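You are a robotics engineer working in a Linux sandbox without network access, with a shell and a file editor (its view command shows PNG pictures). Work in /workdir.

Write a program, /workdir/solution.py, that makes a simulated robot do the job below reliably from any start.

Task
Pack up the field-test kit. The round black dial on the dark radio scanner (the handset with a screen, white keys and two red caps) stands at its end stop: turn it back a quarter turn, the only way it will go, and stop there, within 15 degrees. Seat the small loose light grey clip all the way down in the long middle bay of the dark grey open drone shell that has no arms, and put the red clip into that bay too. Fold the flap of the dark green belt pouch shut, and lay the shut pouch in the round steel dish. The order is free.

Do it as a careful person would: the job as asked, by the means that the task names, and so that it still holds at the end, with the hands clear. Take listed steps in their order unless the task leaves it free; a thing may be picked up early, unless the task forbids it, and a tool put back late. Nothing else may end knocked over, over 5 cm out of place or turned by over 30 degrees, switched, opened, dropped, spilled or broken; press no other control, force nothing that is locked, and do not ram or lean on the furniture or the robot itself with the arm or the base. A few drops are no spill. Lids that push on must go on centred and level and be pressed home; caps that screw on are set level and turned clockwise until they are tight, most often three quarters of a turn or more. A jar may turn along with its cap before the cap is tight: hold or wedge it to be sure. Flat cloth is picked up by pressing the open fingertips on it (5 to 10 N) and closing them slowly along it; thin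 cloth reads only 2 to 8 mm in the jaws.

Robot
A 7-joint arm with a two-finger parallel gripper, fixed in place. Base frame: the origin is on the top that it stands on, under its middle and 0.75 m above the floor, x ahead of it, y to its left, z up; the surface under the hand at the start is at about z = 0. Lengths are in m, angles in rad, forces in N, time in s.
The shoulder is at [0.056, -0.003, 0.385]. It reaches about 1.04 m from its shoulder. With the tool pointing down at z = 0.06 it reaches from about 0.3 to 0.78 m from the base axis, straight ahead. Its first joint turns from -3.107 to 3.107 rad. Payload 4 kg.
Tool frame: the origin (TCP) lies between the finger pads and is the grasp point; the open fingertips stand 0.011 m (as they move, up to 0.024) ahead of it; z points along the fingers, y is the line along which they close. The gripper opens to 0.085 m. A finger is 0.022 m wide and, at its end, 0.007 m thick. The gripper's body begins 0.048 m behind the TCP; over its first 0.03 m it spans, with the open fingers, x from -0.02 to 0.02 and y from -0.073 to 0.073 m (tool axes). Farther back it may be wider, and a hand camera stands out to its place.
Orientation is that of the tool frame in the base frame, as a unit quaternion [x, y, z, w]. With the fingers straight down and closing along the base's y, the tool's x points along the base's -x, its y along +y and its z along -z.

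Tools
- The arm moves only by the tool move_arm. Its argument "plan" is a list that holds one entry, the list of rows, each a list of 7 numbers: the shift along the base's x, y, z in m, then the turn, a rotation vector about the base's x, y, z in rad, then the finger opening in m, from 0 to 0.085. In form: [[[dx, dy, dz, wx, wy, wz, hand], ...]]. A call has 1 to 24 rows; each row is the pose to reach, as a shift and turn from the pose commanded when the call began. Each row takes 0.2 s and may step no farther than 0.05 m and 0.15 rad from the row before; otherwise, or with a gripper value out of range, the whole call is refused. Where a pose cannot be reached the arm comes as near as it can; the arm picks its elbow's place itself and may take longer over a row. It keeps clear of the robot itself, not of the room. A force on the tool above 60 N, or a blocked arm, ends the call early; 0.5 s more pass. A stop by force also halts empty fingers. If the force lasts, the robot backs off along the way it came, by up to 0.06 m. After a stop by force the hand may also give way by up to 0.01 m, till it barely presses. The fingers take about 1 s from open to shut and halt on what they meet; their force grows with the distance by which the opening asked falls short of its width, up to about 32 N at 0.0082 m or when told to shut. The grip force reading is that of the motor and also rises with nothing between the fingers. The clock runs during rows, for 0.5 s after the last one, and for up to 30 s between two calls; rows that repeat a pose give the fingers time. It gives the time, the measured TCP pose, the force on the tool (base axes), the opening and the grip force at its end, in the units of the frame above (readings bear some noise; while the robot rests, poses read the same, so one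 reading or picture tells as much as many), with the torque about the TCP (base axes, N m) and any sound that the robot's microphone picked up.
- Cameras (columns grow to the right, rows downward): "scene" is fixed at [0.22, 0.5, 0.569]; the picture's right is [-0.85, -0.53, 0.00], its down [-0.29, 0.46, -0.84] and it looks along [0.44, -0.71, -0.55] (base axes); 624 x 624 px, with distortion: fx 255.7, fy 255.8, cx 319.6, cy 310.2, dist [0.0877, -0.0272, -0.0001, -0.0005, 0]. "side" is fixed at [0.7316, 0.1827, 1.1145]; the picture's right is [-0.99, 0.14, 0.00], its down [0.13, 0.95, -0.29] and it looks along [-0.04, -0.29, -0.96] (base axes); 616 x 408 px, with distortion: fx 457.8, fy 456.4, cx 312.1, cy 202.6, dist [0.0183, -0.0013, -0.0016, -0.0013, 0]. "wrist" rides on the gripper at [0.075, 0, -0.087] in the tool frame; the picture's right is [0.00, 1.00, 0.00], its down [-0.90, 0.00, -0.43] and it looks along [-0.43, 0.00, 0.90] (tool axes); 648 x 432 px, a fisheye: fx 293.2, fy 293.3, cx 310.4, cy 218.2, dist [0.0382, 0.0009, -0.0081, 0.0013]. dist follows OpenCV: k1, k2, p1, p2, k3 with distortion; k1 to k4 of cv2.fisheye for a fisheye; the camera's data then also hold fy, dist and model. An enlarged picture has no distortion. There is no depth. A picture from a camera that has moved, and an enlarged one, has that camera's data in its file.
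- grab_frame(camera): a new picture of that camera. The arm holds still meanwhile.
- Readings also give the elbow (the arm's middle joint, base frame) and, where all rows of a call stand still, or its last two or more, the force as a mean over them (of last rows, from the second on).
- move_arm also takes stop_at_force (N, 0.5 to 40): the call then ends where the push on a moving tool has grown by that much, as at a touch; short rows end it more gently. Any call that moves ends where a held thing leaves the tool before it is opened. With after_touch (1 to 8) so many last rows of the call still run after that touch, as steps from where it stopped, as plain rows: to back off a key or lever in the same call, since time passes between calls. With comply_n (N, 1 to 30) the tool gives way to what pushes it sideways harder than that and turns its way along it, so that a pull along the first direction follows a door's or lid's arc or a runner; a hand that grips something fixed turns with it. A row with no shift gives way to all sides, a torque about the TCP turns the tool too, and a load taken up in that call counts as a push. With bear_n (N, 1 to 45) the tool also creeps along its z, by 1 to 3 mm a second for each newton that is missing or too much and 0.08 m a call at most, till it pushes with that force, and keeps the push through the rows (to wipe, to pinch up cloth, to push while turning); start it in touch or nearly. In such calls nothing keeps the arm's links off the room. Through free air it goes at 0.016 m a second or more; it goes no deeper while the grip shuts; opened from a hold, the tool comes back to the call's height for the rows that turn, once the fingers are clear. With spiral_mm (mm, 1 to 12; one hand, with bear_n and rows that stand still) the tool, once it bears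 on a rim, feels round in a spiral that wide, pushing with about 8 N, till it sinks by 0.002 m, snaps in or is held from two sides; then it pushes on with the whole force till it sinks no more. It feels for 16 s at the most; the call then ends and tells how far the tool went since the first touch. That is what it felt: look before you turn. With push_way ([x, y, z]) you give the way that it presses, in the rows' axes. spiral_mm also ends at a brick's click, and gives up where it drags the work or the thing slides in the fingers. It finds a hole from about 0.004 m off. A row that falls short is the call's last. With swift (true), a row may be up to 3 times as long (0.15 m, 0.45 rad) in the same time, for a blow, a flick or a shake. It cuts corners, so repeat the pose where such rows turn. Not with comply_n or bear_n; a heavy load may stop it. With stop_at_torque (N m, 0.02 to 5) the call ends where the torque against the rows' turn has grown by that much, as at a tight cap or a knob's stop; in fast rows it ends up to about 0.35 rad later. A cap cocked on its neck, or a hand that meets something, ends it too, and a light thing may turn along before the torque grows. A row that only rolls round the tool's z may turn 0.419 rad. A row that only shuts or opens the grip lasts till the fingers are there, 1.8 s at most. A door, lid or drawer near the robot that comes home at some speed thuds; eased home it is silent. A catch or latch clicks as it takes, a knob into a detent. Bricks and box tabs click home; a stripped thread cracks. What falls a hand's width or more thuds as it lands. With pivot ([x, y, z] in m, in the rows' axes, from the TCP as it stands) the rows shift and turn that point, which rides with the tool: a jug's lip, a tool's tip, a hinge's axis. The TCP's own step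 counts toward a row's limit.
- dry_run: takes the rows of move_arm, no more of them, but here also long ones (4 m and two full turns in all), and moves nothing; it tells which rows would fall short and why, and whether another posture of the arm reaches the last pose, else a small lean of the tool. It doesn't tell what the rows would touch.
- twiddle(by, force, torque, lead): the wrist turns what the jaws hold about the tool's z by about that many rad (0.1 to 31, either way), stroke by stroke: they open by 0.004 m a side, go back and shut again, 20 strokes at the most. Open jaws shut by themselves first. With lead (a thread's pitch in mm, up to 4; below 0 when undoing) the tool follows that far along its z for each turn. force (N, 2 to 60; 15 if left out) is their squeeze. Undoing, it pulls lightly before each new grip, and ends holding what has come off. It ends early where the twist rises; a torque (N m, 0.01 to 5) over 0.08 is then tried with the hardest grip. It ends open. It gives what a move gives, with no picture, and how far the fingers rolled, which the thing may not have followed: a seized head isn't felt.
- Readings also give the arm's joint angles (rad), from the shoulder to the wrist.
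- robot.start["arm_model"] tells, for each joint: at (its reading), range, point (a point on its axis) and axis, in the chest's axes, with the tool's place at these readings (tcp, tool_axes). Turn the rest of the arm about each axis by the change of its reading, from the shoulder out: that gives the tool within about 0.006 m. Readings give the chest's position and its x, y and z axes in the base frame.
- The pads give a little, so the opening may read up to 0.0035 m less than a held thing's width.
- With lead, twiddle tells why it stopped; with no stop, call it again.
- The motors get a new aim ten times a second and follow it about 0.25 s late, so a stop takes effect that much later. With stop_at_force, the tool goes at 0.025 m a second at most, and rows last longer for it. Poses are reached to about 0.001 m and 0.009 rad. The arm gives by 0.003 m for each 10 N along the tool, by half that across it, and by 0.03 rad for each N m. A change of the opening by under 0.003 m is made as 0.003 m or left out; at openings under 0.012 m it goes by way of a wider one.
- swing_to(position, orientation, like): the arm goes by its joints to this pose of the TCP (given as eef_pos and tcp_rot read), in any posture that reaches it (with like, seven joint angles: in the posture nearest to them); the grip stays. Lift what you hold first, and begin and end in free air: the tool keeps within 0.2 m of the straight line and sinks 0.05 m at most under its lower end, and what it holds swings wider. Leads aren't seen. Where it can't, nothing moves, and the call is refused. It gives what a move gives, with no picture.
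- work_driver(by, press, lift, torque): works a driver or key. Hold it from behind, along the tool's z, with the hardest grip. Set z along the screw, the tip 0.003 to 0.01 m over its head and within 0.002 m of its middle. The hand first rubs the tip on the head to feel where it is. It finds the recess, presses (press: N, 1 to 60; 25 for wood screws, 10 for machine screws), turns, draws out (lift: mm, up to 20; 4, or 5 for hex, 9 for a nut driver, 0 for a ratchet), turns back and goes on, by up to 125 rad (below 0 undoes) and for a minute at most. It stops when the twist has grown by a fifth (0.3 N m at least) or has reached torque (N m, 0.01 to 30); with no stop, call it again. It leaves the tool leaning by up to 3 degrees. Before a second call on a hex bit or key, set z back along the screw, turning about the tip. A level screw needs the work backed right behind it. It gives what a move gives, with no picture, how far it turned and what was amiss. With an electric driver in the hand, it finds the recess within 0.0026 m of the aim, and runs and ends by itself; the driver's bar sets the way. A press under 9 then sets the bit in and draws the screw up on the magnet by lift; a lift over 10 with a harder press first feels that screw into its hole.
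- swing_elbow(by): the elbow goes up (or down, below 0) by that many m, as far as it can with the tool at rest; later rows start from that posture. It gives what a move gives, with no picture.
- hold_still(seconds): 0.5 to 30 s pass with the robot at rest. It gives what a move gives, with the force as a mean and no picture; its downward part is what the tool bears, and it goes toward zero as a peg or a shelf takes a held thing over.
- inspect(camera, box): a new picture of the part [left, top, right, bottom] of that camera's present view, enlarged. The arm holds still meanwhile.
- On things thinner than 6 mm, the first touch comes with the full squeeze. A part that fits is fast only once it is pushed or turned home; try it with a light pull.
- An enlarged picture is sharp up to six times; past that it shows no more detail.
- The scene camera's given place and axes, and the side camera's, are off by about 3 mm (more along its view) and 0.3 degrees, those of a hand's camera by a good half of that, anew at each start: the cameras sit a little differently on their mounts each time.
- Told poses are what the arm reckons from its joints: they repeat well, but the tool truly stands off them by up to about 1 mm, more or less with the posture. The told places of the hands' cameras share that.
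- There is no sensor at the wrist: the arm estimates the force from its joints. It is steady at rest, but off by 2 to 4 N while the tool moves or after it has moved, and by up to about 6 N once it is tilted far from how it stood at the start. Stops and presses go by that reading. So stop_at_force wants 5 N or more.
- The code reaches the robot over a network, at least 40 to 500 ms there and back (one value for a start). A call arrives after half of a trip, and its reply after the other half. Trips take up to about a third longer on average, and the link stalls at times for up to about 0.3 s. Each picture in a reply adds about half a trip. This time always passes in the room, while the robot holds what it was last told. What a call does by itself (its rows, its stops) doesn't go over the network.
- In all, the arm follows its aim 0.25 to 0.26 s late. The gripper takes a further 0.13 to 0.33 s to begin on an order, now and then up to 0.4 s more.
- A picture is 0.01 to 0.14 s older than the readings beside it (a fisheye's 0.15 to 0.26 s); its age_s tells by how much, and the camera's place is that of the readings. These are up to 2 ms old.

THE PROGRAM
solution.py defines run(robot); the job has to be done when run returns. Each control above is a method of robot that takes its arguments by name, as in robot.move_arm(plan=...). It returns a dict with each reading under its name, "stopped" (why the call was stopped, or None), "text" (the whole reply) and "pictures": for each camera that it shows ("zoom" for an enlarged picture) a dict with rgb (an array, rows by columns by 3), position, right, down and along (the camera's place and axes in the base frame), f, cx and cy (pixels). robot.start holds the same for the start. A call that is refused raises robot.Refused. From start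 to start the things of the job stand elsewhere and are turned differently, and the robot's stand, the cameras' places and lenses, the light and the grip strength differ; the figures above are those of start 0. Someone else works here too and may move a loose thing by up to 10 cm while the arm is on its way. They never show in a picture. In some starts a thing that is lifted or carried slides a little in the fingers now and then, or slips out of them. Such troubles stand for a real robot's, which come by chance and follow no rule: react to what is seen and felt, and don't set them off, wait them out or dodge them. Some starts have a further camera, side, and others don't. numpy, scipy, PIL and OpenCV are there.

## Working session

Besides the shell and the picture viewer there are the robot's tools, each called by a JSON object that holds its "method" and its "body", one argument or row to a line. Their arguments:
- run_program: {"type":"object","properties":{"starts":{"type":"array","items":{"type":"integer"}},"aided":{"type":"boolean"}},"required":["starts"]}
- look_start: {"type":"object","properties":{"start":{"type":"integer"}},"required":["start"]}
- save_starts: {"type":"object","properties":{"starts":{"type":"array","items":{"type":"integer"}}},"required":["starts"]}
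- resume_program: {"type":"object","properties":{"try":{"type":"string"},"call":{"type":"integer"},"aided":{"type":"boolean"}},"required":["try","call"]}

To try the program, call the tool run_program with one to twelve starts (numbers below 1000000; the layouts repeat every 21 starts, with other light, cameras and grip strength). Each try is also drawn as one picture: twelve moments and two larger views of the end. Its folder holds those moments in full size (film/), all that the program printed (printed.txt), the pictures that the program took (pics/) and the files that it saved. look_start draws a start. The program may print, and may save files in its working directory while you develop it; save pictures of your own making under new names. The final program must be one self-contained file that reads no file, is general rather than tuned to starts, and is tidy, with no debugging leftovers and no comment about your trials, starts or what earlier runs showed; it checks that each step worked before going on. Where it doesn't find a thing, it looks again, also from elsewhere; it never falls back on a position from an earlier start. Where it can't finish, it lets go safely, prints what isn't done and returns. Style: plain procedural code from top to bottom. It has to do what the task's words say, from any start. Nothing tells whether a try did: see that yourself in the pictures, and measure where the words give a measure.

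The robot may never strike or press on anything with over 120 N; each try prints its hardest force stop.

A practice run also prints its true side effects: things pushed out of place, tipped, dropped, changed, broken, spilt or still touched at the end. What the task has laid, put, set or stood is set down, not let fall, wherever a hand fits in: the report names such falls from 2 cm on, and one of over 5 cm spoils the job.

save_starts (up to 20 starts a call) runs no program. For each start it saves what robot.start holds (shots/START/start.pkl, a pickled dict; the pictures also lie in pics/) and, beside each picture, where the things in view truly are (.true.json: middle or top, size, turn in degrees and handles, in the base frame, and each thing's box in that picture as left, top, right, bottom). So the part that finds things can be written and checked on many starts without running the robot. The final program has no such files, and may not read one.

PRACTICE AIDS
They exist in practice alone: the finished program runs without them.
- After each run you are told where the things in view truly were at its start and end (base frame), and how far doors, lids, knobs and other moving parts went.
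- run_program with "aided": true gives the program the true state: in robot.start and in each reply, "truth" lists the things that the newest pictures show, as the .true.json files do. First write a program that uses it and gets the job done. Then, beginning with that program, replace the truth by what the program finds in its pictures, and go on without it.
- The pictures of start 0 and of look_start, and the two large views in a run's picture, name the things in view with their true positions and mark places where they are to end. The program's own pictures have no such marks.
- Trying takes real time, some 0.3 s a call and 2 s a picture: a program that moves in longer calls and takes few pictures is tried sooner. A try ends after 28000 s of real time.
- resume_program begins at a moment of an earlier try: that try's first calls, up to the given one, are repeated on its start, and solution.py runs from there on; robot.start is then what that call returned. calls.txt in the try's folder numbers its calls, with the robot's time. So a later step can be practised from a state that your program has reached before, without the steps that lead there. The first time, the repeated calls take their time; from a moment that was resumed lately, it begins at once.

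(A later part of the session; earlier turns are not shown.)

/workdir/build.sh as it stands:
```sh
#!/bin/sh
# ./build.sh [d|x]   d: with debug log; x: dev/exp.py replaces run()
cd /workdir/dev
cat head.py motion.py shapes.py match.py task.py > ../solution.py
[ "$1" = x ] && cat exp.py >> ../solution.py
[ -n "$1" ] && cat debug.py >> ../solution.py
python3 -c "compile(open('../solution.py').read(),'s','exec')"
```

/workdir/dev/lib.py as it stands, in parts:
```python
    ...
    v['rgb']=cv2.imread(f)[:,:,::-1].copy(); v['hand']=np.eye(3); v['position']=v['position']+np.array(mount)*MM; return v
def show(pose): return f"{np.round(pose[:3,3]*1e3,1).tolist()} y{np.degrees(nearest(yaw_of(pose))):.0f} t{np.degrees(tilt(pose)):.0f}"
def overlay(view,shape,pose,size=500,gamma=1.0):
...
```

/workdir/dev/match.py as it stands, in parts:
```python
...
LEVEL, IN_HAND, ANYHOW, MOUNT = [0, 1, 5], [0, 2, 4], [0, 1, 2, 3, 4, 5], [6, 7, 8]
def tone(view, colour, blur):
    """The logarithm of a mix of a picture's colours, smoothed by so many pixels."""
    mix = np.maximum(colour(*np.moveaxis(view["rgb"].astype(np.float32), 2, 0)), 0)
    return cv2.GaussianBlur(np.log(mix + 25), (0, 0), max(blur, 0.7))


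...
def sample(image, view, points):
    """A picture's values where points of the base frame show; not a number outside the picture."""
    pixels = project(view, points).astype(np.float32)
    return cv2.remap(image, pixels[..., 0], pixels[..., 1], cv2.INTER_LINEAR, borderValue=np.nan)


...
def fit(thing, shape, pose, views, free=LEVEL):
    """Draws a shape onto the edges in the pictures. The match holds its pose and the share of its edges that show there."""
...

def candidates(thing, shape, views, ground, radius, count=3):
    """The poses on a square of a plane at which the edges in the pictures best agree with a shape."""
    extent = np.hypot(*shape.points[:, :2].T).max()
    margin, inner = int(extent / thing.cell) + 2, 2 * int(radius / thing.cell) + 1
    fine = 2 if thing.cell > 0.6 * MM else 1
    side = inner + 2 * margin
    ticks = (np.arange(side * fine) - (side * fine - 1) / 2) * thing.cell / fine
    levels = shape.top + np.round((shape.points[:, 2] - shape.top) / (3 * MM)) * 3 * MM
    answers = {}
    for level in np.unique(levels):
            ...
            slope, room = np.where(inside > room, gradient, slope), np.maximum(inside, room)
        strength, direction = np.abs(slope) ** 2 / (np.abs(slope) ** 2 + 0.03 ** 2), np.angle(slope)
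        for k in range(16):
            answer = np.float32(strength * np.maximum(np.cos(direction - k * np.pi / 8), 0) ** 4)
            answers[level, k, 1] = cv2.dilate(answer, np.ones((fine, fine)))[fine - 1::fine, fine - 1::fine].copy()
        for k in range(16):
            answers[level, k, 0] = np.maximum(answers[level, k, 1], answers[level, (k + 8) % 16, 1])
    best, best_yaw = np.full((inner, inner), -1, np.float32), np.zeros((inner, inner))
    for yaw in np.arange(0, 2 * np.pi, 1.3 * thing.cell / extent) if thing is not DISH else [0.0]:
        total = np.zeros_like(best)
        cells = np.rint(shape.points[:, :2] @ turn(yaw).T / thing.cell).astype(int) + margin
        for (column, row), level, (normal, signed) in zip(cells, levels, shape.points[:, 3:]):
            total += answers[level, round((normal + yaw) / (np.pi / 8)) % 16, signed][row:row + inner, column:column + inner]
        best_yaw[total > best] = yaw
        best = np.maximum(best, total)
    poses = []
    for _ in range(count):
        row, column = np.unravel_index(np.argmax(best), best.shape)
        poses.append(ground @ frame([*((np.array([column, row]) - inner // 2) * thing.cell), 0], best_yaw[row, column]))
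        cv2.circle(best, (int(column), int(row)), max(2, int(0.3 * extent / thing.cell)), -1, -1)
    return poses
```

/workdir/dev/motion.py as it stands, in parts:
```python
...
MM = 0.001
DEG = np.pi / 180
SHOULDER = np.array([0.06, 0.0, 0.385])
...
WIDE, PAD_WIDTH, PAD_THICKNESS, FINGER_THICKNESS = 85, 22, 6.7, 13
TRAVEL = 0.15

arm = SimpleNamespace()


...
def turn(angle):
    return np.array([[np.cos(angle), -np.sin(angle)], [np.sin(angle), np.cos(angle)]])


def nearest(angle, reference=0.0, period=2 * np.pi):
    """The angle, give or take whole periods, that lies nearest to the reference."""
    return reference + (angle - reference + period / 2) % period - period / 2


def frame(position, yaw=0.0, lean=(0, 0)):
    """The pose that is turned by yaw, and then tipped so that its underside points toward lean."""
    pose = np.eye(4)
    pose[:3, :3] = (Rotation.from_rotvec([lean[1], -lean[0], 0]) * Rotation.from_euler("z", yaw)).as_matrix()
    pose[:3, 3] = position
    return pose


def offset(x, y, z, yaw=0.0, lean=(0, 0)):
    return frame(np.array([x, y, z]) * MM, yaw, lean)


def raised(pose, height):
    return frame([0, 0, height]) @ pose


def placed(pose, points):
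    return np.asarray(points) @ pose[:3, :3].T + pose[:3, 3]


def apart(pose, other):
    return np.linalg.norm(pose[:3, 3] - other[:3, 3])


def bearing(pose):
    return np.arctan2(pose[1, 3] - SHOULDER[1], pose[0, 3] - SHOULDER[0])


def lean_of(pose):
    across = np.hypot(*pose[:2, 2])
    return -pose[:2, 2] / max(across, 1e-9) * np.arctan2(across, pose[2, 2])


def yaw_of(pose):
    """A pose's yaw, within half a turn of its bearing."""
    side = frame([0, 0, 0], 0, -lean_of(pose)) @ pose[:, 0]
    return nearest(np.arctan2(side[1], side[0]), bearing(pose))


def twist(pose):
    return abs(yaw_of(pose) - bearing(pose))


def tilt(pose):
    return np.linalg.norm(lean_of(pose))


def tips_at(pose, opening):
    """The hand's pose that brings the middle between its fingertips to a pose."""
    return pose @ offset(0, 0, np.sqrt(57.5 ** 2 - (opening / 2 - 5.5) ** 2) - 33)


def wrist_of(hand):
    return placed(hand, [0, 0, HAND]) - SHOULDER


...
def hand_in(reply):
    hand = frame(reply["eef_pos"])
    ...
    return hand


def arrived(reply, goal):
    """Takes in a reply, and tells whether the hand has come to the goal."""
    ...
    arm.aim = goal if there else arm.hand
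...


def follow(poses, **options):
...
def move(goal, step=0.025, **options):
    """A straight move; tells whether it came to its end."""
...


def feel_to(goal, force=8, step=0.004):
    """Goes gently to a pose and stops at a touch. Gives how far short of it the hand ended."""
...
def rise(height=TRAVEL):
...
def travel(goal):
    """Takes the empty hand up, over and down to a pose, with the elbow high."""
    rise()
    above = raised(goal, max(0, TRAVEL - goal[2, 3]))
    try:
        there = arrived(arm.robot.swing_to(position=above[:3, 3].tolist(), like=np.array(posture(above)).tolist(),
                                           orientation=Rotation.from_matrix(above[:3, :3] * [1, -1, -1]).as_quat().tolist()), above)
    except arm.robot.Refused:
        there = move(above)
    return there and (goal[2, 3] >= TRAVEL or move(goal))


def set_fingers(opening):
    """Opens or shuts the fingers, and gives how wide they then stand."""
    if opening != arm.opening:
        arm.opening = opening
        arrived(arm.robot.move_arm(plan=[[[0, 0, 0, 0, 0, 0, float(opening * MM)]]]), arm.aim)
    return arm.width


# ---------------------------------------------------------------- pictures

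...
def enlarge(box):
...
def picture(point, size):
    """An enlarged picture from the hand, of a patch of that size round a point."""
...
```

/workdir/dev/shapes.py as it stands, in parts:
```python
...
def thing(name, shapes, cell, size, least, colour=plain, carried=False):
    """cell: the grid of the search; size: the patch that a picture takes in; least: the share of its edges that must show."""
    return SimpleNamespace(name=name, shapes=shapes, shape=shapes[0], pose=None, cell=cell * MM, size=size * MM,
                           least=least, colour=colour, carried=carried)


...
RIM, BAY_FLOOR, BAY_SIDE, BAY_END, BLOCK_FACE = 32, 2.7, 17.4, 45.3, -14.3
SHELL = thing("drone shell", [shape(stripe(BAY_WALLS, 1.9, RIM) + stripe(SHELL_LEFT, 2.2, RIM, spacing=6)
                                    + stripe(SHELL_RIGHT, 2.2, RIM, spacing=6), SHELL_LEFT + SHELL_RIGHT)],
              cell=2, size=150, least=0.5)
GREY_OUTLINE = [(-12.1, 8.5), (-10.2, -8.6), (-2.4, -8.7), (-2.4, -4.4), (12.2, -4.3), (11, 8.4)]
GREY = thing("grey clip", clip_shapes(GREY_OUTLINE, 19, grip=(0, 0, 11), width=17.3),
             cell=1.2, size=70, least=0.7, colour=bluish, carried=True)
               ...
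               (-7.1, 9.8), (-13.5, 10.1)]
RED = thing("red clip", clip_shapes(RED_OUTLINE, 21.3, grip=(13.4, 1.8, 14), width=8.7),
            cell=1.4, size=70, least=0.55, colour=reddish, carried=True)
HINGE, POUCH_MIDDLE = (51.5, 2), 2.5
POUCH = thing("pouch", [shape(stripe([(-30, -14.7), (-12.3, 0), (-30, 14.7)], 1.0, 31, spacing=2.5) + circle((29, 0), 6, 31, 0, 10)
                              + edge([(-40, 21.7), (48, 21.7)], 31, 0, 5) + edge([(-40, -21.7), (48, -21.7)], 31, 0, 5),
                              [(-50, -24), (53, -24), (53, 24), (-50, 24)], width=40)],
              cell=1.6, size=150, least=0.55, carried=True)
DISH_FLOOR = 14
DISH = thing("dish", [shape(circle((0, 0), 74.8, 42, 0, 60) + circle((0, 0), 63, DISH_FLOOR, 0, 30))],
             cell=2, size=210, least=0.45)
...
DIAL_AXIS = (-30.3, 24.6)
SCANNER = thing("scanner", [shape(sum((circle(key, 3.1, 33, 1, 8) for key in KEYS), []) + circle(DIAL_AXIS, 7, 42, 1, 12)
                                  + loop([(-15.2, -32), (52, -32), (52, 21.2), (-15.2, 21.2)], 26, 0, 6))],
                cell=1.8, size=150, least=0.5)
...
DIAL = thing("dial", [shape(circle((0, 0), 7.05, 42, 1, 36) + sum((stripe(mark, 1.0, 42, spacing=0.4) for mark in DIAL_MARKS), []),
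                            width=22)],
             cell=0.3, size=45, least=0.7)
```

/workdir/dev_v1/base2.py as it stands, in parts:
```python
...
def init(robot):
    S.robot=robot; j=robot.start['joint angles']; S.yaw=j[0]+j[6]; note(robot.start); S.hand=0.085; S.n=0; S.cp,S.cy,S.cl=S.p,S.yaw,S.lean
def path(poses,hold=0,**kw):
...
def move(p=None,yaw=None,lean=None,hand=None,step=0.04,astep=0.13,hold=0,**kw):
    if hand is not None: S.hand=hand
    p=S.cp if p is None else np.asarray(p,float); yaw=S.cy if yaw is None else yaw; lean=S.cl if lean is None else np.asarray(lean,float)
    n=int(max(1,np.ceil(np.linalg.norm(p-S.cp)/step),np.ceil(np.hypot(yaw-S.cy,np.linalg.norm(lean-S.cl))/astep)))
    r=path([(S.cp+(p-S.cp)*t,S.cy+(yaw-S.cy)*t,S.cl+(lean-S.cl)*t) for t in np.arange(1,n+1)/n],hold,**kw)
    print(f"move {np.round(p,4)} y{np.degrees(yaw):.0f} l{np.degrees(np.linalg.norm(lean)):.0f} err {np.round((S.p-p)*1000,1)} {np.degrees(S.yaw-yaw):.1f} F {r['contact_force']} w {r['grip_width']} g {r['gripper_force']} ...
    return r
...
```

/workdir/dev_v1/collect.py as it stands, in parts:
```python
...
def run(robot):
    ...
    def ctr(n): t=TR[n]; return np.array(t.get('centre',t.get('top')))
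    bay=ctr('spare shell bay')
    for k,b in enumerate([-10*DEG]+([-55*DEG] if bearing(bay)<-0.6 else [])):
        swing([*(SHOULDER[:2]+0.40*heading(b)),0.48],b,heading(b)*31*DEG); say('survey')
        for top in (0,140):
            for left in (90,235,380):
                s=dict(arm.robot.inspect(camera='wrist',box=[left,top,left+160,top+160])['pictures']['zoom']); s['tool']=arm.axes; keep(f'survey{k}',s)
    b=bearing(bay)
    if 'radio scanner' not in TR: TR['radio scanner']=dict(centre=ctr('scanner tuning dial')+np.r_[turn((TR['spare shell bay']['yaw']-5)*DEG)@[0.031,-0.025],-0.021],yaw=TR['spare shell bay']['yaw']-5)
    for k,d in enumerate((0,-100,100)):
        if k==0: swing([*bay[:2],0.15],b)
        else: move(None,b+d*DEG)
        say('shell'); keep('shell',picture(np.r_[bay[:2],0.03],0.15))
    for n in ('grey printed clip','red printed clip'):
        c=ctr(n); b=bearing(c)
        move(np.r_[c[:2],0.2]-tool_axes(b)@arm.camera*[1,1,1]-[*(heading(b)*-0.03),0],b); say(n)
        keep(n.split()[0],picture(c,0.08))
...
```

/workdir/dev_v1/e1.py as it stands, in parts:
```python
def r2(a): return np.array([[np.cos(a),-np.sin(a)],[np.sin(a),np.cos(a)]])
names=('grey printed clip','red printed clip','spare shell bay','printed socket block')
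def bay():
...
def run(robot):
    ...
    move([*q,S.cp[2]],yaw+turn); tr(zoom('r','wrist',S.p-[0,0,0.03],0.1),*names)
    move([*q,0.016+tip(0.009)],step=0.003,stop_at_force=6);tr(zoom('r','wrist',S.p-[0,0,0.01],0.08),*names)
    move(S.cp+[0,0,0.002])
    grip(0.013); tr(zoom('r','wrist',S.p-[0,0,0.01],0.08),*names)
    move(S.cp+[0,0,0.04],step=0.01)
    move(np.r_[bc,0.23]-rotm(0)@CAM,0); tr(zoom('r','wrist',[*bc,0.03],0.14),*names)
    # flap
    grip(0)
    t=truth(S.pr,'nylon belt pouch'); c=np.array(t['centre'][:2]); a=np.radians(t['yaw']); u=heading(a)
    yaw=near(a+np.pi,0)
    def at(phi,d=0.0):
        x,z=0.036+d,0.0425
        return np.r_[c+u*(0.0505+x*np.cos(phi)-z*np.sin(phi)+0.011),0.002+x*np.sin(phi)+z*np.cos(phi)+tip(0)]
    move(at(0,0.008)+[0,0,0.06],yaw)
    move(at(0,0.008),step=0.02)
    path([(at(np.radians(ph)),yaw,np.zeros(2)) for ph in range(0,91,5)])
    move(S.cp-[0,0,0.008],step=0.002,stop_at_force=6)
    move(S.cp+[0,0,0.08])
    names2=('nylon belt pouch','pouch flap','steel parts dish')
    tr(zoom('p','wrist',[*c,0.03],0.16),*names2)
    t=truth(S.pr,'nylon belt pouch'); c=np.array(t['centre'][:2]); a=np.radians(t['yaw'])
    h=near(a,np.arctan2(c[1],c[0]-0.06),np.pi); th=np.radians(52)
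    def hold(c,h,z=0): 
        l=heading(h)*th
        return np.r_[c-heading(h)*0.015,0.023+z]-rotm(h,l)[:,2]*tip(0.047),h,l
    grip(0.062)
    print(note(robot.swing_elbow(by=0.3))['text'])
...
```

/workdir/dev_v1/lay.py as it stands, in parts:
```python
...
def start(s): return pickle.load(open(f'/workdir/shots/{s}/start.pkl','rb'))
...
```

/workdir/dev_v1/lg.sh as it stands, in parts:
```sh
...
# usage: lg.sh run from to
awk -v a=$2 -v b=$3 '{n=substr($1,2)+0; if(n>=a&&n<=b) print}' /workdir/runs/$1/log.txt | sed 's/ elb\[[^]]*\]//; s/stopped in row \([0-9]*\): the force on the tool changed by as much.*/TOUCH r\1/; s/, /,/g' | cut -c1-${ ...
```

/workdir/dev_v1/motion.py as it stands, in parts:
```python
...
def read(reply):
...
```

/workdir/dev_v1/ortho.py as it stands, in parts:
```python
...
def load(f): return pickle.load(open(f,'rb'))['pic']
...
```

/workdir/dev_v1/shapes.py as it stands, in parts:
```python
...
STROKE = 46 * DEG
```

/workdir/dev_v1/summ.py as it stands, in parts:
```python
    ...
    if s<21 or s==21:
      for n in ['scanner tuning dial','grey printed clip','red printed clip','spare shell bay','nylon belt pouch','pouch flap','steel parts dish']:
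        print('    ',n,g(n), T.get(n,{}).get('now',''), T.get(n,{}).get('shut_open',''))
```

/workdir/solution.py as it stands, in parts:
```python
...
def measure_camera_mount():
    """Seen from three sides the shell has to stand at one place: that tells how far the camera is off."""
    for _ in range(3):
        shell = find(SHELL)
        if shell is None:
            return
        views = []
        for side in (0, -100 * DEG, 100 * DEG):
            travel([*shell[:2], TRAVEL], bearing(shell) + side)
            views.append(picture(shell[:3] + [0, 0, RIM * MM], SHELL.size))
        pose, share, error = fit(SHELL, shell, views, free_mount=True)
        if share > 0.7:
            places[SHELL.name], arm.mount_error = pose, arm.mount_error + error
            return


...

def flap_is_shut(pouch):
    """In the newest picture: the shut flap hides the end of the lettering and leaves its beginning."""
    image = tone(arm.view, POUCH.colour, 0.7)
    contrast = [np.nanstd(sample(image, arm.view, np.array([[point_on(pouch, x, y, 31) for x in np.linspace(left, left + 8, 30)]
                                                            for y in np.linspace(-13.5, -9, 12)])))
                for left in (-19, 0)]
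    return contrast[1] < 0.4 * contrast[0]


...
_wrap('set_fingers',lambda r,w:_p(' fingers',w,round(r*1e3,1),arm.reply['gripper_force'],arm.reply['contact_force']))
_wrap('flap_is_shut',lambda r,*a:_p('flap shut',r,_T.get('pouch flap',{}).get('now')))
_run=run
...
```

```bash
cd /workdir; python3 - <<'E'
import re
s=open('dev/motion.py').read()
s=s.replace('''    """The pose that is turned by yaw, and then tipped so that its underside points toward lean."""
    pose = np.eye(4)
    pose[:3, :3] = (Rotation.from_rotvec([lean[1], -lean[0], 0]) * Rotation.from_euler("z", yaw)).as_matrix()''',
'''    """The pose that is turned by yaw, and then tipped so that its underside points so far ahead and to the left."""
    pose = np.eye(4)
    pose[:3, :3] = (Rotation.from_euler("z", yaw) * Rotation.from_rotvec([lean[1], -lean[0], 0])).as_matrix()''')
s=s.replace('''    across = np.hypot(*pose[:2, 2])
    return -pose[:2, 2] / max(across, 1e-9) * np.arctan2(across, pose[2, 2])''',
'''    across = np.hypot(*pose[2, :2])
    return pose[2, :2] / max(across, 1e-9) * np.arctan2(across, pose[2, 2])''')
s=s.replace('''    side = frame([0, 0, 0], 0, -lean_of(pose)) @ pose[:, 0]
    return nearest(np.arctan2(side[1], side[0]), bearing(pose))''',
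'''    return nearest(np.arctan2(pose[1, 0] - pose[0, 1], pose[0, 0] + pose[1, 1]), bearing(pose))''')
s=s.replace('''def tilt(pose):
    return np.linalg.norm(lean_of(pose))


''','')
open('dev/motion.py','w').write(s)
s=open('dev/match.py').read()
s=s.replace('def candidates(thing, shape, views, ground, radius, count=3):','def candidates(thing, shape, views, ground, radius, swing=np.pi):')
s=s.replace('"""The poses on a square of a plane at which the edges in the pictures best agree with a shape."""','"""The three poses, within a radius and a swing of the ground pose, at which the pictures best agree with a shape."""')
s=s.replace('np.arange(0, 2 * np.pi, 1.3 * thing.cell / extent)','np.arange(-swing, swing, 1.3 * thing.cell / extent)')
s=s.replace('for _ in range(count):','for _ in range(3):')
open('dev/match.py','w').write(s)
s=open('dev/shapes.py').read()
s=s.replace('shape=shapes[0], pose=None, cell','shape=shapes[0], pose=None, back=None, cell').replace('''size=size * MM,
                           least=least''','''
                           size=size * MM, least=least''').replace('cell * MM, \n','cell * MM,\n')
open('dev/shapes.py','w').write(s)
s=open('dev/lib.py').read()
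s=s.replace("def show(pose)","def tilt(pose): return np.linalg.norm(lean_of(pose))\ndef show(pose)")
open('dev/lib.py','w').write(s)
E
cat > dev/task.py <<'E'


# ---------------------------------------------------------------- finding the things

def middle_of(thing, pose):
    return placed(pose, [0, 0, thing.shape.top / 2])


def level(thing):
    """A thing's pose, but for any tilt."""
    return raised(frame(middle_of(thing, thing.pose), yaw_of(thing.pose)), -thing.shape.top / 2)


def on_desk(pose, height=0.0):
    return frame([*pose[:2, 3], height], yaw_of(pose))


def picture_of(thing, pose, radius=0.0):
    arm.view = picture(placed(pose, [0, 0, thing.shape.points[:, 2].mean()]), thing.size + 2 * max(0, radius - 0.015))
    return arm.view


def ranked(matches):
    return sorted(matches, key=lambda match: -match.share)


def search(thing, shapes, views, ground, radius, swing=np.pi):
    """The ways in which these shapes fit the pictures near a pose, the best first."""
    return ranked(fit(thing, shape, pose, views) for shape in shapes
                  for pose in candidates(thing, shape, views[:1], ground, radius, swing))


def accept(thing, match, strictness=1.0):
    if match.share >= thing.least * strictness:
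        thing.shape, thing.pose = match.shape, match.pose
    return match.share >= thing.least * strictness


def spot(thing, radius=0.008, swing=0.2):
    """Looks from where the hand is, which may hide a part of the thing, whether it is still in its place."""
    view = picture_of(thing, thing.pose, radius)
    return accept(thing, search(thing, [thing.shape], [view], thing.pose, radius, swing)[0], 0.7)


def look_over(pose, aside=0.0, height=TRAVEL):
    """Brings the camera over a pose; far out, the hand leans to get there."""
    distance = min(np.linalg.norm(pose[:2, 3] - SHOULDER[:2]) - 0.03, 0.84)
    position = SHOULDER[:2] + turn(bearing(pose)) @ [distance, aside]
    travel(frame([*position, height], bearing(pose), (np.interp(distance, [0.58, 0.84], [0, 35 * DEG]), 0)))


def examine(thing, shape, pose):
    """Looks closely at a place. A thing that may have fallen is seen from two sides, to tell its height and tilt."""
    views = []
    for aside in (0.03, -0.03) if thing.carried else (0.0,):
        look_over(pose, aside)
        views.append(picture_of(thing, pose))
    if accept(thing, search(thing, [shape], views, on_desk(pose, pose[2, 3]), 0.015)[0]):
        return True
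    return thing.carried and accept(thing, ranked(
        fit(thing, guess.shape, guess.pose, views, ANYHOW) for height in HEIGHTS
        for guess in search(thing, thing.shapes, views[:1], on_desk(pose, height), 0.025)[:3])[0])


def look_about(thing, aside):
    """Looks from higher up at what lies round a thing's last place, and then closely at the likeliest spots."""
    look_over(thing.pose, aside, 0.22)
    view = picture_of(thing, on_desk(thing.pose), 0.12)
    guesses = ranked(guess for height in (HEIGHTS if thing.carried else [0.0])
                     for guess in search(thing, thing.shapes, [view], on_desk(thing.pose, height), 0.12))
    for _ in range(3):
        if not guesses or guesses[0].share < 0.6 * thing.least:
            break
        if examine(thing, guesses[0].shape, guesses[0].pose):
            return True
        guesses = [guess for guess in guesses if apart(on_desk(guess.pose), on_desk(guesses[0].pose)) > 0.02]
    return False


def survey(things):
    """Searches the desk from high up, turning to new parts of it until all these things are found."""
    first = -10 * DEG if SHELL.pose is None else bearing(SHELL.pose)
    for direction in (first, -55 * DEG, -30 * DEG, 15 * DEG):
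        stand = frame([*SHOULDER[:2], 0], direction)
        travel(stand @ offset(400, 0, 480, 0, (33 * DEG, 0)))
        tiles = [enlarge([left, top, left + 160, top + 160]) for top in (0, 140) for left in (90, 235, 380)]
        things = [thing for thing in things if not any(
            accept(thing, search(thing, [shape], [picture_of(thing, guess)], guess, 0.008)[0])
            for shape in (thing.shapes[:1] if thing.pose is None else thing.shapes)
            for guess in candidates(thing, shape, tiles, stand @ offset(720, 0, 0), 0.42))]
        if not things:
            break
    return not things


def find(thing):
    """Looks for a thing where it was last seen, then round about, then all over the desk."""
    if thing.pose is not None and (examine(thing, thing.shape, thing.pose) or any(
            look_about(thing, aside) for aside in (0.0, 0.08))):
        return True
    return survey([thing]) and examine(thing, thing.shape, thing.pose)


def measure_camera_mount():
    """Seen from three sides the shell has to stand at one place: that tells how far the camera is off."""
    for _ in range(3):
        if not find(SHELL):
            return
        views = []
        for side in (0, -100 * DEG, 100 * DEG):
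            travel(frame([*SHELL.pose[:2, 3], TRAVEL], bearing(SHELL.pose) + side))
            views.append(picture_of(SHELL, SHELL.pose))
        match = fit(SHELL, SHELL.shape, SHELL.pose, views, LEVEL + MOUNT)
        if accept(SHELL, match, 1.5):
            arm.mount_error = arm.mount_error + match.mount
            return


# ---------------------------------------------------------------- taking and laying down
# A grip is the hand's pose in the frame of the thing that it takes.

def room(thing, grip, opening):
    """How near (mm) the open fingers come to the other things, in a grip on this one."""
    fingers = placed(level(thing) @ grip @ np.linalg.inv(tips_at(np.eye(4), opening)), MM * np.array(
        [(x, side * (opening / 2 + y), z) for x in (-PAD_WIDTH / 2, 0, PAD_WIDTH / 2) for side in (-1, 1)
         for y in (0, FINGER_THICKNESS) for z in range(0, 41, 8)]))
    return min([-cv2.pointPolygonTest(cv2.convexHull(np.float32(other.shape.outline)), (x, y), True)
                for other in (SHELL, POUCH, GREY, RED) if other is not thing and other.pose is not None
                for x, y, z in placed(np.linalg.inv(other.pose), fingers) / MM if z < other.shape.top / MM + 2], default=99)


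def come_down(thing, grip, opening):
    """Brings the hand over a thing, looks again, and lowers it to the grip. Tells whether it got there."""
    travel(raised(level(thing) @ grip, 0.055))
    if not spot(thing):
        return False
    set_fingers(opening)
    return move(raised(level(thing) @ grip, 0.028)) and feel_to(level(thing) @ grip) < 3 * MM


def withdraw():
    """Takes the open fingers straight up and clear, and opens them wide."""
    if arm.aim[2, 3] < TRAVEL - 0.04:
        move(raised(arm.aim, 0.036), 0.006)
    rise()
    set_fingers(WIDE)


def holding():
    return arm.opening == 0 and arm.width > 0.75 * arm.held


def carry(thing, goal, step=0.015):
    """Moves with a thing in the hand, and tells whether it is still there. If not, it lies about under the hand."""
    if holding():
        move(goal, step)
        thing.pose = on_desk(arm.hand @ np.linalg.inv(arm.grip))
    return holding()


def pick_up(thing, grip, opening, lift):
    if not come_down(thing, grip, opening):
        return False
    if thing.back is None or thing.pose[2, 3] < 8 * MM:
        thing.back = arm.aim
    arm.grip, arm.lift, arm.held = grip, lift, set_fingers(0)
    if abs(arm.held - thing.shape.width) > max(2.5, 0.18 * thing.shape.width):
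        set_fingers(opening)
    return carry(thing, raised(arm.aim, lift), 0.01)


def slide_of(thing):
    """How far a held thing has slid between the pads, in the hand's axes."""
    pose = arm.hand @ np.linalg.inv(arm.grip)
    view = picture_of(thing, pose)
    match = ranked(fit(thing, thing.shape, pose @ offset(x, 0, 0), [view], IN_HAND) for x in (0, -4, 4, -8, 8))[0]
    slide = (middle_of(thing, match.pose) - middle_of(thing, pose)) @ arm.hand[:3, :3]
    return slide if match.share > 0.99 else np.zeros(3)


def lay_down(thing, holder, seat, height, slack, opening):
    """Lowers the held thing into a holder, over the pose seat(), to a height or a touch within slack (mm) of it.
    If it won't go in, it is put back on the desk."""
    for _ in range(4):
        before = holder.pose
        if not carry(thing, raised(seat() @ arm.grip, arm.lift)) or not (spot(holder) or spot(holder, 0.12, np.pi)):
            break
        if apart(before, holder.pose) < 4 * MM:
            hand = seat() @ arm.grip @ frame(-slide_of(thing))
            if carry(thing, raised(hand, arm.lift - 3 * MM)) and feel_to(raised(hand, height * MM), 5, 0.003) < slack * MM:
                thing.pose = on_desk(seat(), DISH_FLOOR * MM if holder is DISH else BAY_FLOOR * MM)
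                set_fingers(opening)
    if carry(thing, raised(thing.back, arm.lift)):
        feel_to(raised(thing.back, -0.008), 7, 0.003)
        set_fingers(opening)


# ---------------------------------------------------------------- the pouch

def flap_is_shut():
    """In the newest picture: the shut flap hides the end of the lettering and leaves its beginning."""
    image = tone(arm.view, POUCH.colour, 0.7)
    patch = np.dstack(np.broadcast_arrays(np.linspace(0, 8, 30), np.linspace(-13.5, -9, 12)[:, None], 31))
    beginning, end = (np.nanstd(sample(image, arm.view, placed(POUCH.pose, (patch + [x, 0, 0]) * MM))) for x in (-19, 0))
    return end < 0.4 * beginning


def fold_flap():
    """Pushes the flap round its hinge with the shut fingers, and presses it home."""
    def pusher(angle, clearance=0):
        x, z = turn(angle) @ [36 + clearance, 42.5] + HINGE
        return tips_at(offset(x + PAD_WIDTH / 2, 0, z, yaw), 0)

    yaw = np.pi if twist(POUCH.pose) > 45 * DEG else 0.0
    if come_down(POUCH, pusher(0, 9), 0):
        follow([level(POUCH) @ pusher(angle) for angle in np.arange(0, 91, 5) * DEG])
        feel_to(raised(arm.aim, -0.008), 6, 0.002)


def pouch_seat(yaw):
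    return frame(DISH.pose[:3, 3], bearing(DISH.pose) + yaw) @ offset(-POUCH_MIDDLE, 0, 0)


def pouch_grip(yaw, along):
    """The fingers take the pouch's sides so far (mm) past its middle. They lean along it, enough to reach the dish."""
    for lean in np.arange(50, 59) * DEG:
        grip = tips_at(offset(POUCH_MIDDLE, 0, 0, yaw) @ offset(along, 0, 18, 0, (lean, 0)), POUCH.shape.width)
        if np.linalg.norm(wrist_of(raised(pouch_seat(yaw) @ grip, DISH_FLOOR * MM))) < 0.725:
            break
    return grip


def pouch_in_dish():
    return DISH.pose is not None and np.linalg.norm(middle_of(POUCH, POUCH.pose) - placed(DISH.pose, [0, 0, 0.03])) < 0.025


def stow_pouch(insist):
    for attempt in range(7):
        if not (find(DISH) and find(POUCH)):
            break
        if not flap_is_shut():
            fold_flap()
        elif pouch_in_dish():
            return True
        else:
            yaw = 0.0 if np.cos(yaw_of(POUCH.pose) - bearing(POUCH.pose) + 20 * DEG) > 0 else np.pi
            grip = max((pouch_grip(yaw, along) for along in (8, 2, 14, 20)), key=lambda grip: min(room(POUCH, grip, 58), 4))
            if room(POUCH, grip, 58) < 2 and not insist:
                break
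            if pick_up(POUCH, grip, 58, 0.062):
                lay_down(POUCH, DISH, lambda: pouch_seat(yaw), DISH_FLOOR - 4, 20, 56)
        withdraw()
    return False


# ---------------------------------------------------------------- the clips

def in_shell(points):
    return placed(np.linalg.inv(SHELL.pose), points) / MM


def in_bay(clip):
    x, y, z = in_shell(middle_of(clip, clip.pose))
    return abs(x - 3) < 42 and abs(y) < 13 and z < (18 if clip is GREY else 24)


def grey_seat():
    """The clip is set down tipped away from the bay's end wall: so the fingers fit in and leave room for the red one."""
    return SHELL.pose @ offset(40.3 - GREY.shape.width, -0.5, 0, 0, (27 * DEG, 0)) @ offset(GREY.shape.width / 2, 0, 0, np.pi / 2)


def red_seat():
    """Midway between the block that stands in the bay and the grey clip."""
    end = BAY_END - 15
    if GREY.pose is not None and in_bay(GREY):
        end = in_shell(placed(GREY.pose, [(x * MM, y * MM, 0) for x, y in GREY.shape.outline]))[:, 0].min()
    return SHELL.pose @ offset(max((BLOCK_FACE + end) / 2, 0), -0.5, 0)


def stow_clip(clip, insist):
    for attempt in range(5):
        if not (find(SHELL) and find(clip)):
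            break
        if in_bay(clip):
            return True
        seat, width = grey_seat if clip is GREY else red_seat, clip.shape.width
        grips = [tips_at(offset(*clip.shape.grip, yaw), width) for yaw in (0, np.pi)]
        grip = min(grips, key=lambda grip: max(twist(clip.pose @ grip), twist(seat() @ grip))
                   + (grip[0, 0] * grip[0, 3] > 0.005) * np.pi * 0.75)
        opening = max((width + 23, width + 14, width + 9), key=lambda opening: min(room(clip, grip, opening), 4))
        if room(clip, grip, opening) < 1 and not insist:
            break
        if pick_up(clip, grip, opening if clip is RED else width + 9, 0.046):
            if clip is GREY:
                lay_down(GREY, SHELL, seat, BAY_FLOOR - 3, 8, width + 3.3)
            else:
                lay_down(RED, SHELL, seat, RIM + (-2.5 if width < 12 else 1.5) - clip.shape.grip[2], 3, width + 4.5)
        withdraw()
    return False


# ---------------------------------------------------------------- the dial

def dial_hand(direction, lean):
    """The hand's pose with the pads on the dial's sides, their lowest corner just over the scanner's top."""
    crossing = frame([*DIAL.pose[:2, 3], (29.5 + 5 * np.sin(lean)) * MM], direction, (lean, 0))
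    return tips_at(crossing @ offset(PAD_WIDTH / 2 - 5, 0, 0), DIAL.shape.width)


def stroke_dial(angle):
    """Turns the dial anticlockwise by an angle, swinging the hand round its axis with the least lean that reaches."""
    first = bearing(DIAL.pose) - angle / 2
    for lean in np.arange(10, 61, 2) * DEG:
        if np.linalg.norm(wrist_of(dial_hand(bearing(DIAL.pose) + STROKE / 2, lean))) < 0.70:
            break
    if come_down(DIAL, np.linalg.inv(DIAL.pose) @ dial_hand(first, lean), 32):
        if abs(set_fingers(16) - DIAL.shape.width) < 3:
            follow([dial_hand(first + angle * k / 16, lean) for k in [*range(1, 17), 16]])
        set_fingers(32)


def turn_dial():
    for attempt in range(7):
        if not find(SCANNER):
            break
        DIAL.pose = SCANNER.pose @ offset(*DIAL_AXIS, 0)
        if accept(DIAL, search(DIAL, DIAL.shapes, [picture_of(DIAL, DIAL.pose)], DIAL.pose, 0.006)[0]):
            setting = yaw_of(DIAL.pose) - yaw_of(SCANNER.pose)
            if arm.dial_goal is None:
                arm.dial_goal = setting + np.pi / 2
            left = nearest(arm.dial_goal - setting)
            if abs(left) < 7 * DEG:
                return True
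            stroke_dial(np.clip(left, -STROKE, STROKE))
            withdraw()
    return False


# ---------------------------------------------------------------- the job

def run(robot):
    arm.robot, arm.opening, arm.mount_error, arm.dial_goal = robot, WIDE, np.zeros(3), None
    arrived(robot.start, hand_in(robot.start))
    survey([SHELL, POUCH, GREY, RED, SCANNER, DISH])
    measure_camera_mount()
    done = {}
    for insist in (False, True):
        done["the shut pouch in the dish"] = stow_pouch(insist)
        done["the grey clip in the bay"] = grey = stow_clip(GREY, insist)
        done["the red clip in the bay"] = (grey or insist) and stow_clip(RED, insist)
        done["the dial's quarter turn"] = turn_dial()
    rise(0.2)
    print("All done." if all(done.values()) else "Not done: " + ", ".join(step for step in done if not done[step]))
E
python3 - <<'E'
s=open('/workdir/dev/motion.py').read()
s=s.replace("TRAVEL = 0.15\n","TRAVEL = 0.15\nHEIGHTS = (0.0, 0.014, 0.03)\nSTROKE = 46 * DEG\n")
open('/workdir/dev/motion.py','w').write(s)
E
cat > dev/debug.py <<'E'


import time as _t, pickle as _pk
_log=open('log.txt','w'); _T={}; _n=[0]; _R={'clock':0}; _D=[]
def _p(*a): print(f"[{_n[0]} {_R['clock']:.0f}]",*a,file=_log,flush=True)
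def _r(a,k=1): return '['+','.join(str(x) for x in np.round(np.array(a,float)*k,1).tolist())+']'
_names={'drone shell':'spare shell bay','grey clip':'grey printed clip','red clip':'red printed clip','pouch':'nylon belt pouch','scanner':'radio scanner','dial':'scanner tuning dial','dish':'steel parts dish'}
def _wrap(name,after):
    f=globals()[name]
    def g(*a,**k):
        r=f(*a,**k); after(r,*a,**k); return r
    globals()[name]=g
def _sh(p): return f"{_r(p[:3,3],1e3)} y{np.degrees(nearest(yaw_of(p))):.0f} t{np.degrees(np.linalg.norm(lean_of(p))):.0f}"
def _ix(thing,s): return [x is s for x in thing.shapes].index(True)
def _tr(thing):
    t=_T.get(_names.get(thing.name))
    return f"T{_r(t.get('centre',t.get('top')),1e3)} y{t.get('yaw','')} t{t.get('tilt','')} {t.get('now','')}" if t else ''
_wrap('accept',lambda r,thing,m,k=1.0:_p('OK' if r else 'no',thing.name,f"s{_ix(thing,m.shape)} {m.share:.2f}",_sh(m.pose),_tr(thing),_r(m.mount,1e3) if m.mount.any() else ''))
def _st(): return f"{_r(arm.hand[:3,3],1e3)} J{_r(_R['joint angles'])} w{arm.width:.1f}"
_wrap('follow',lambda r,poses,**k:_p(' mv',int(r),_st(),'e',_r((arm.hand-poses[-1])[:3,3],1e3),'F',_r(_R['contact_force']),(_R['stopped'] or '')[:60].replace('stopped in row','r').replace('the force on the tool changed by as much','TOUCH')))
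_wrap('set_fingers',lambda r,w:_p(' fingers',round(w,1),round(r,1),_R['gripper_force'],_r(_R['contact_force'])))
_wrap('flap_is_shut',lambda r,*a:_p('flap shut',r,_T.get('pouch flap',{}).get('now')))
_wrap('in_bay',lambda r,c:_p('in_bay',c.name,r,_r(in_shell(middle_of(c,c.pose)))))
_wrap('pouch_in_dish',lambda r:_p('in_dish',r,_r(middle_of(POUCH,POUCH.pose)-DISH.pose[:3,3],1e3)))
_wrap('pick_up',lambda r,t,g,o,l:_p('pick',t.name,r,'grip',_sh(g),'open',o))
_come=come_down
def come_down(t,g,o):
    _p('come',t.name,'room',round(room(t,g,o),1)); return _come(t,g,o)
def _slide(r,thing):
    t=_T.get(_names[thing.name]); pose=arm.hand@np.linalg.inv(arm.grip)
    _p('slide',thing.name,_r(r,1e3),'true',t and _r((np.array(t['centre'])-middle_of(thing,pose))@arm.hand[:3,:3],1e3),_tr(thing),'nominal',_sh(pose))
_wrap('slide_of',_slide)
def _pic(r,*a):
    _D.append(dict(call=_n[0],hand=arm.hand,mount=arm.mount_error,grip=getattr(arm,'grip',None),width=arm.width,truth=dict(_T),poses={t.name:(t.pose,_ix(t,t.shape)) for t in (SHELL,POUCH,GREY,RED,DISH,SCANNER,DIAL)}))
    _pk.dump(_D,open('views.pkl','wb'))
_wrap('enlarge',_pic)
_run=run
def run(robot):
    class W:
        Refused=robot.Refused; start=robot.start
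        def __getattr__(s,n):
            def f(**k):
                try: r=getattr(robot,n)(**k)
                except robot.Refused as e: _p('REFUSED',n,e); raise
                _n[0]+=1
                if 'clock' in r: _R.update({k:r[k] for k in r if k!='pictures'})
                for t in r.get('truth',[]): _T[t['name']]=t
                if n=='swing_to': _p(' swing',_r(r['eef_pos'],1e3),_r(r['joint angles']),r['stopped'] or '')
                if 'heard' in r.get('text',''): _p('TEXT',[l for l in r['text'].split('\n') if 'heard' in l])
                return r
            return f
    _run(W())
E
./build.sh d; python3 - <<'E'
exec(open('/workdir/dev/lib.py').read())
rng=np.random.default_rng(0)
for _ in range(3):
    y=rng.uniform(-3,3); l=rng.uniform(-.7,.7,2); p=frame([.5,0,0],y,l); print(y,l,yaw_of(p),lean_of(p))
import pickle
for s in (0,1,5,13,22,34,39):
    st=pickle.load(open(f'/workdir/shots/{s}/start.pkl','rb')); w=st['pictures']['wrist']; print(w['rgb'].shape,w['f'],w['cx'],w['cy'],w.get('model'))
print([j['range'] for j in st['arm_model']['joints']] if 'joints' in st['arm_model'] else st['arm_model'])
E
```

```text
0.8217701239287258 [-0.32 -0.64] 0.8217701239287258 [-0.32 -0.64]
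-2.9008341868288254 [0.44 0.58] -2.9008341868288254 [0.44 0.58]
0.6398146546030792 [0.32 0.06] 0.6398146546030792 [0.32 0.06]
(432, 648, 3) 293.2 310.4 218.2 fisheye
(432, 648, 3) 293.2 310.4 218.2 fisheye
(432, 648, 3) 293.2 310.4 218.2 fisheye
(432, 648, 3) 293.2 310.4 218.2 fisheye
(432, 648, 3) 293.2 310.4 218.2 fisheye
(432, 648, 3) 293.2 310.4 218.2 fisheye
(432, 648, 3) 293.2 310.4 218.2 fisheye
{'at': [-0.94911, 0.40108, 0.07261, 1.76784, -0.03438, 0.9725, -2.10557], 'range': [[-3.05433, 3.05433], [-2.19911, 2.19911], [-3.05433, 3.05433], [0.03491, 2.53073], [-3.05433, 3.05433], [-2.04204, 2.04204], [-3.05433, 3.05433]], 'point': [[0.06, 0.0, -0.1283], [0.0556, -0.0031, 0.0], [0.0983, -0.0736, 0.1937], [0.1515, -0.137, 0.3872], [0.2449, -0.2819, 0.2699], [0.2898, -0.3572, 0.2103], [0.2901, -0.3573, 0.0429]], 'axis': [[0.0, 0.0, 1.0], [0.8129, 0.5824, 0.0], [-0.2274, 0.3174, -0.9206], [0.8496, 0.5266, -0.0283], [-0.4221, 0.7112, 0.5621], [0.86, 0.5103, 0.0001], [-0.0008, 0.0011, 1.0]], 'slides': [False, False, False, False, False, False, False], 'tcp': [0.2902, -0.3574, -0.0992], 'tool_axes': [[-1.0, -0.0007, -0.0008], [-0.0007, 1.0, -0.0011], [0.0008, -0.0011, -1.0]]}
```

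```bash
cd /workdir; python3 - <<'E'
s=open('/workdir/dev/task.py').read()
old=s[s.index("        grips = [tips_at(offset(*clip"):s.index("        opening = max((width + 23")]
s=s.replace(old,"        grip = clip_grip(clip, seat())\n")
s=s.replace('''def stow_clip(clip, insist):''','''def clip_grip(clip, seat):
    """Of the two ways round, the one that the wrist can take, that shows the clip to the camera, and that twists least."""
    def drawbacks(grip):
        most = max(twist(clip.pose @ grip), twist(seat @ grip))
        return most > 165 * DEG, np.linalg.inv(grip)[0, 3] < -5 * MM, most

    return min((tips_at(offset(*clip.shape.grip, yaw), clip.shape.width) for yaw in (0, np.pi)), key=drawbacks)


def stow_clip(clip, insist):''')
open('/workdir/dev/task.py','w').write(s)
E
./build.sh d
```

```text
(no output)
```

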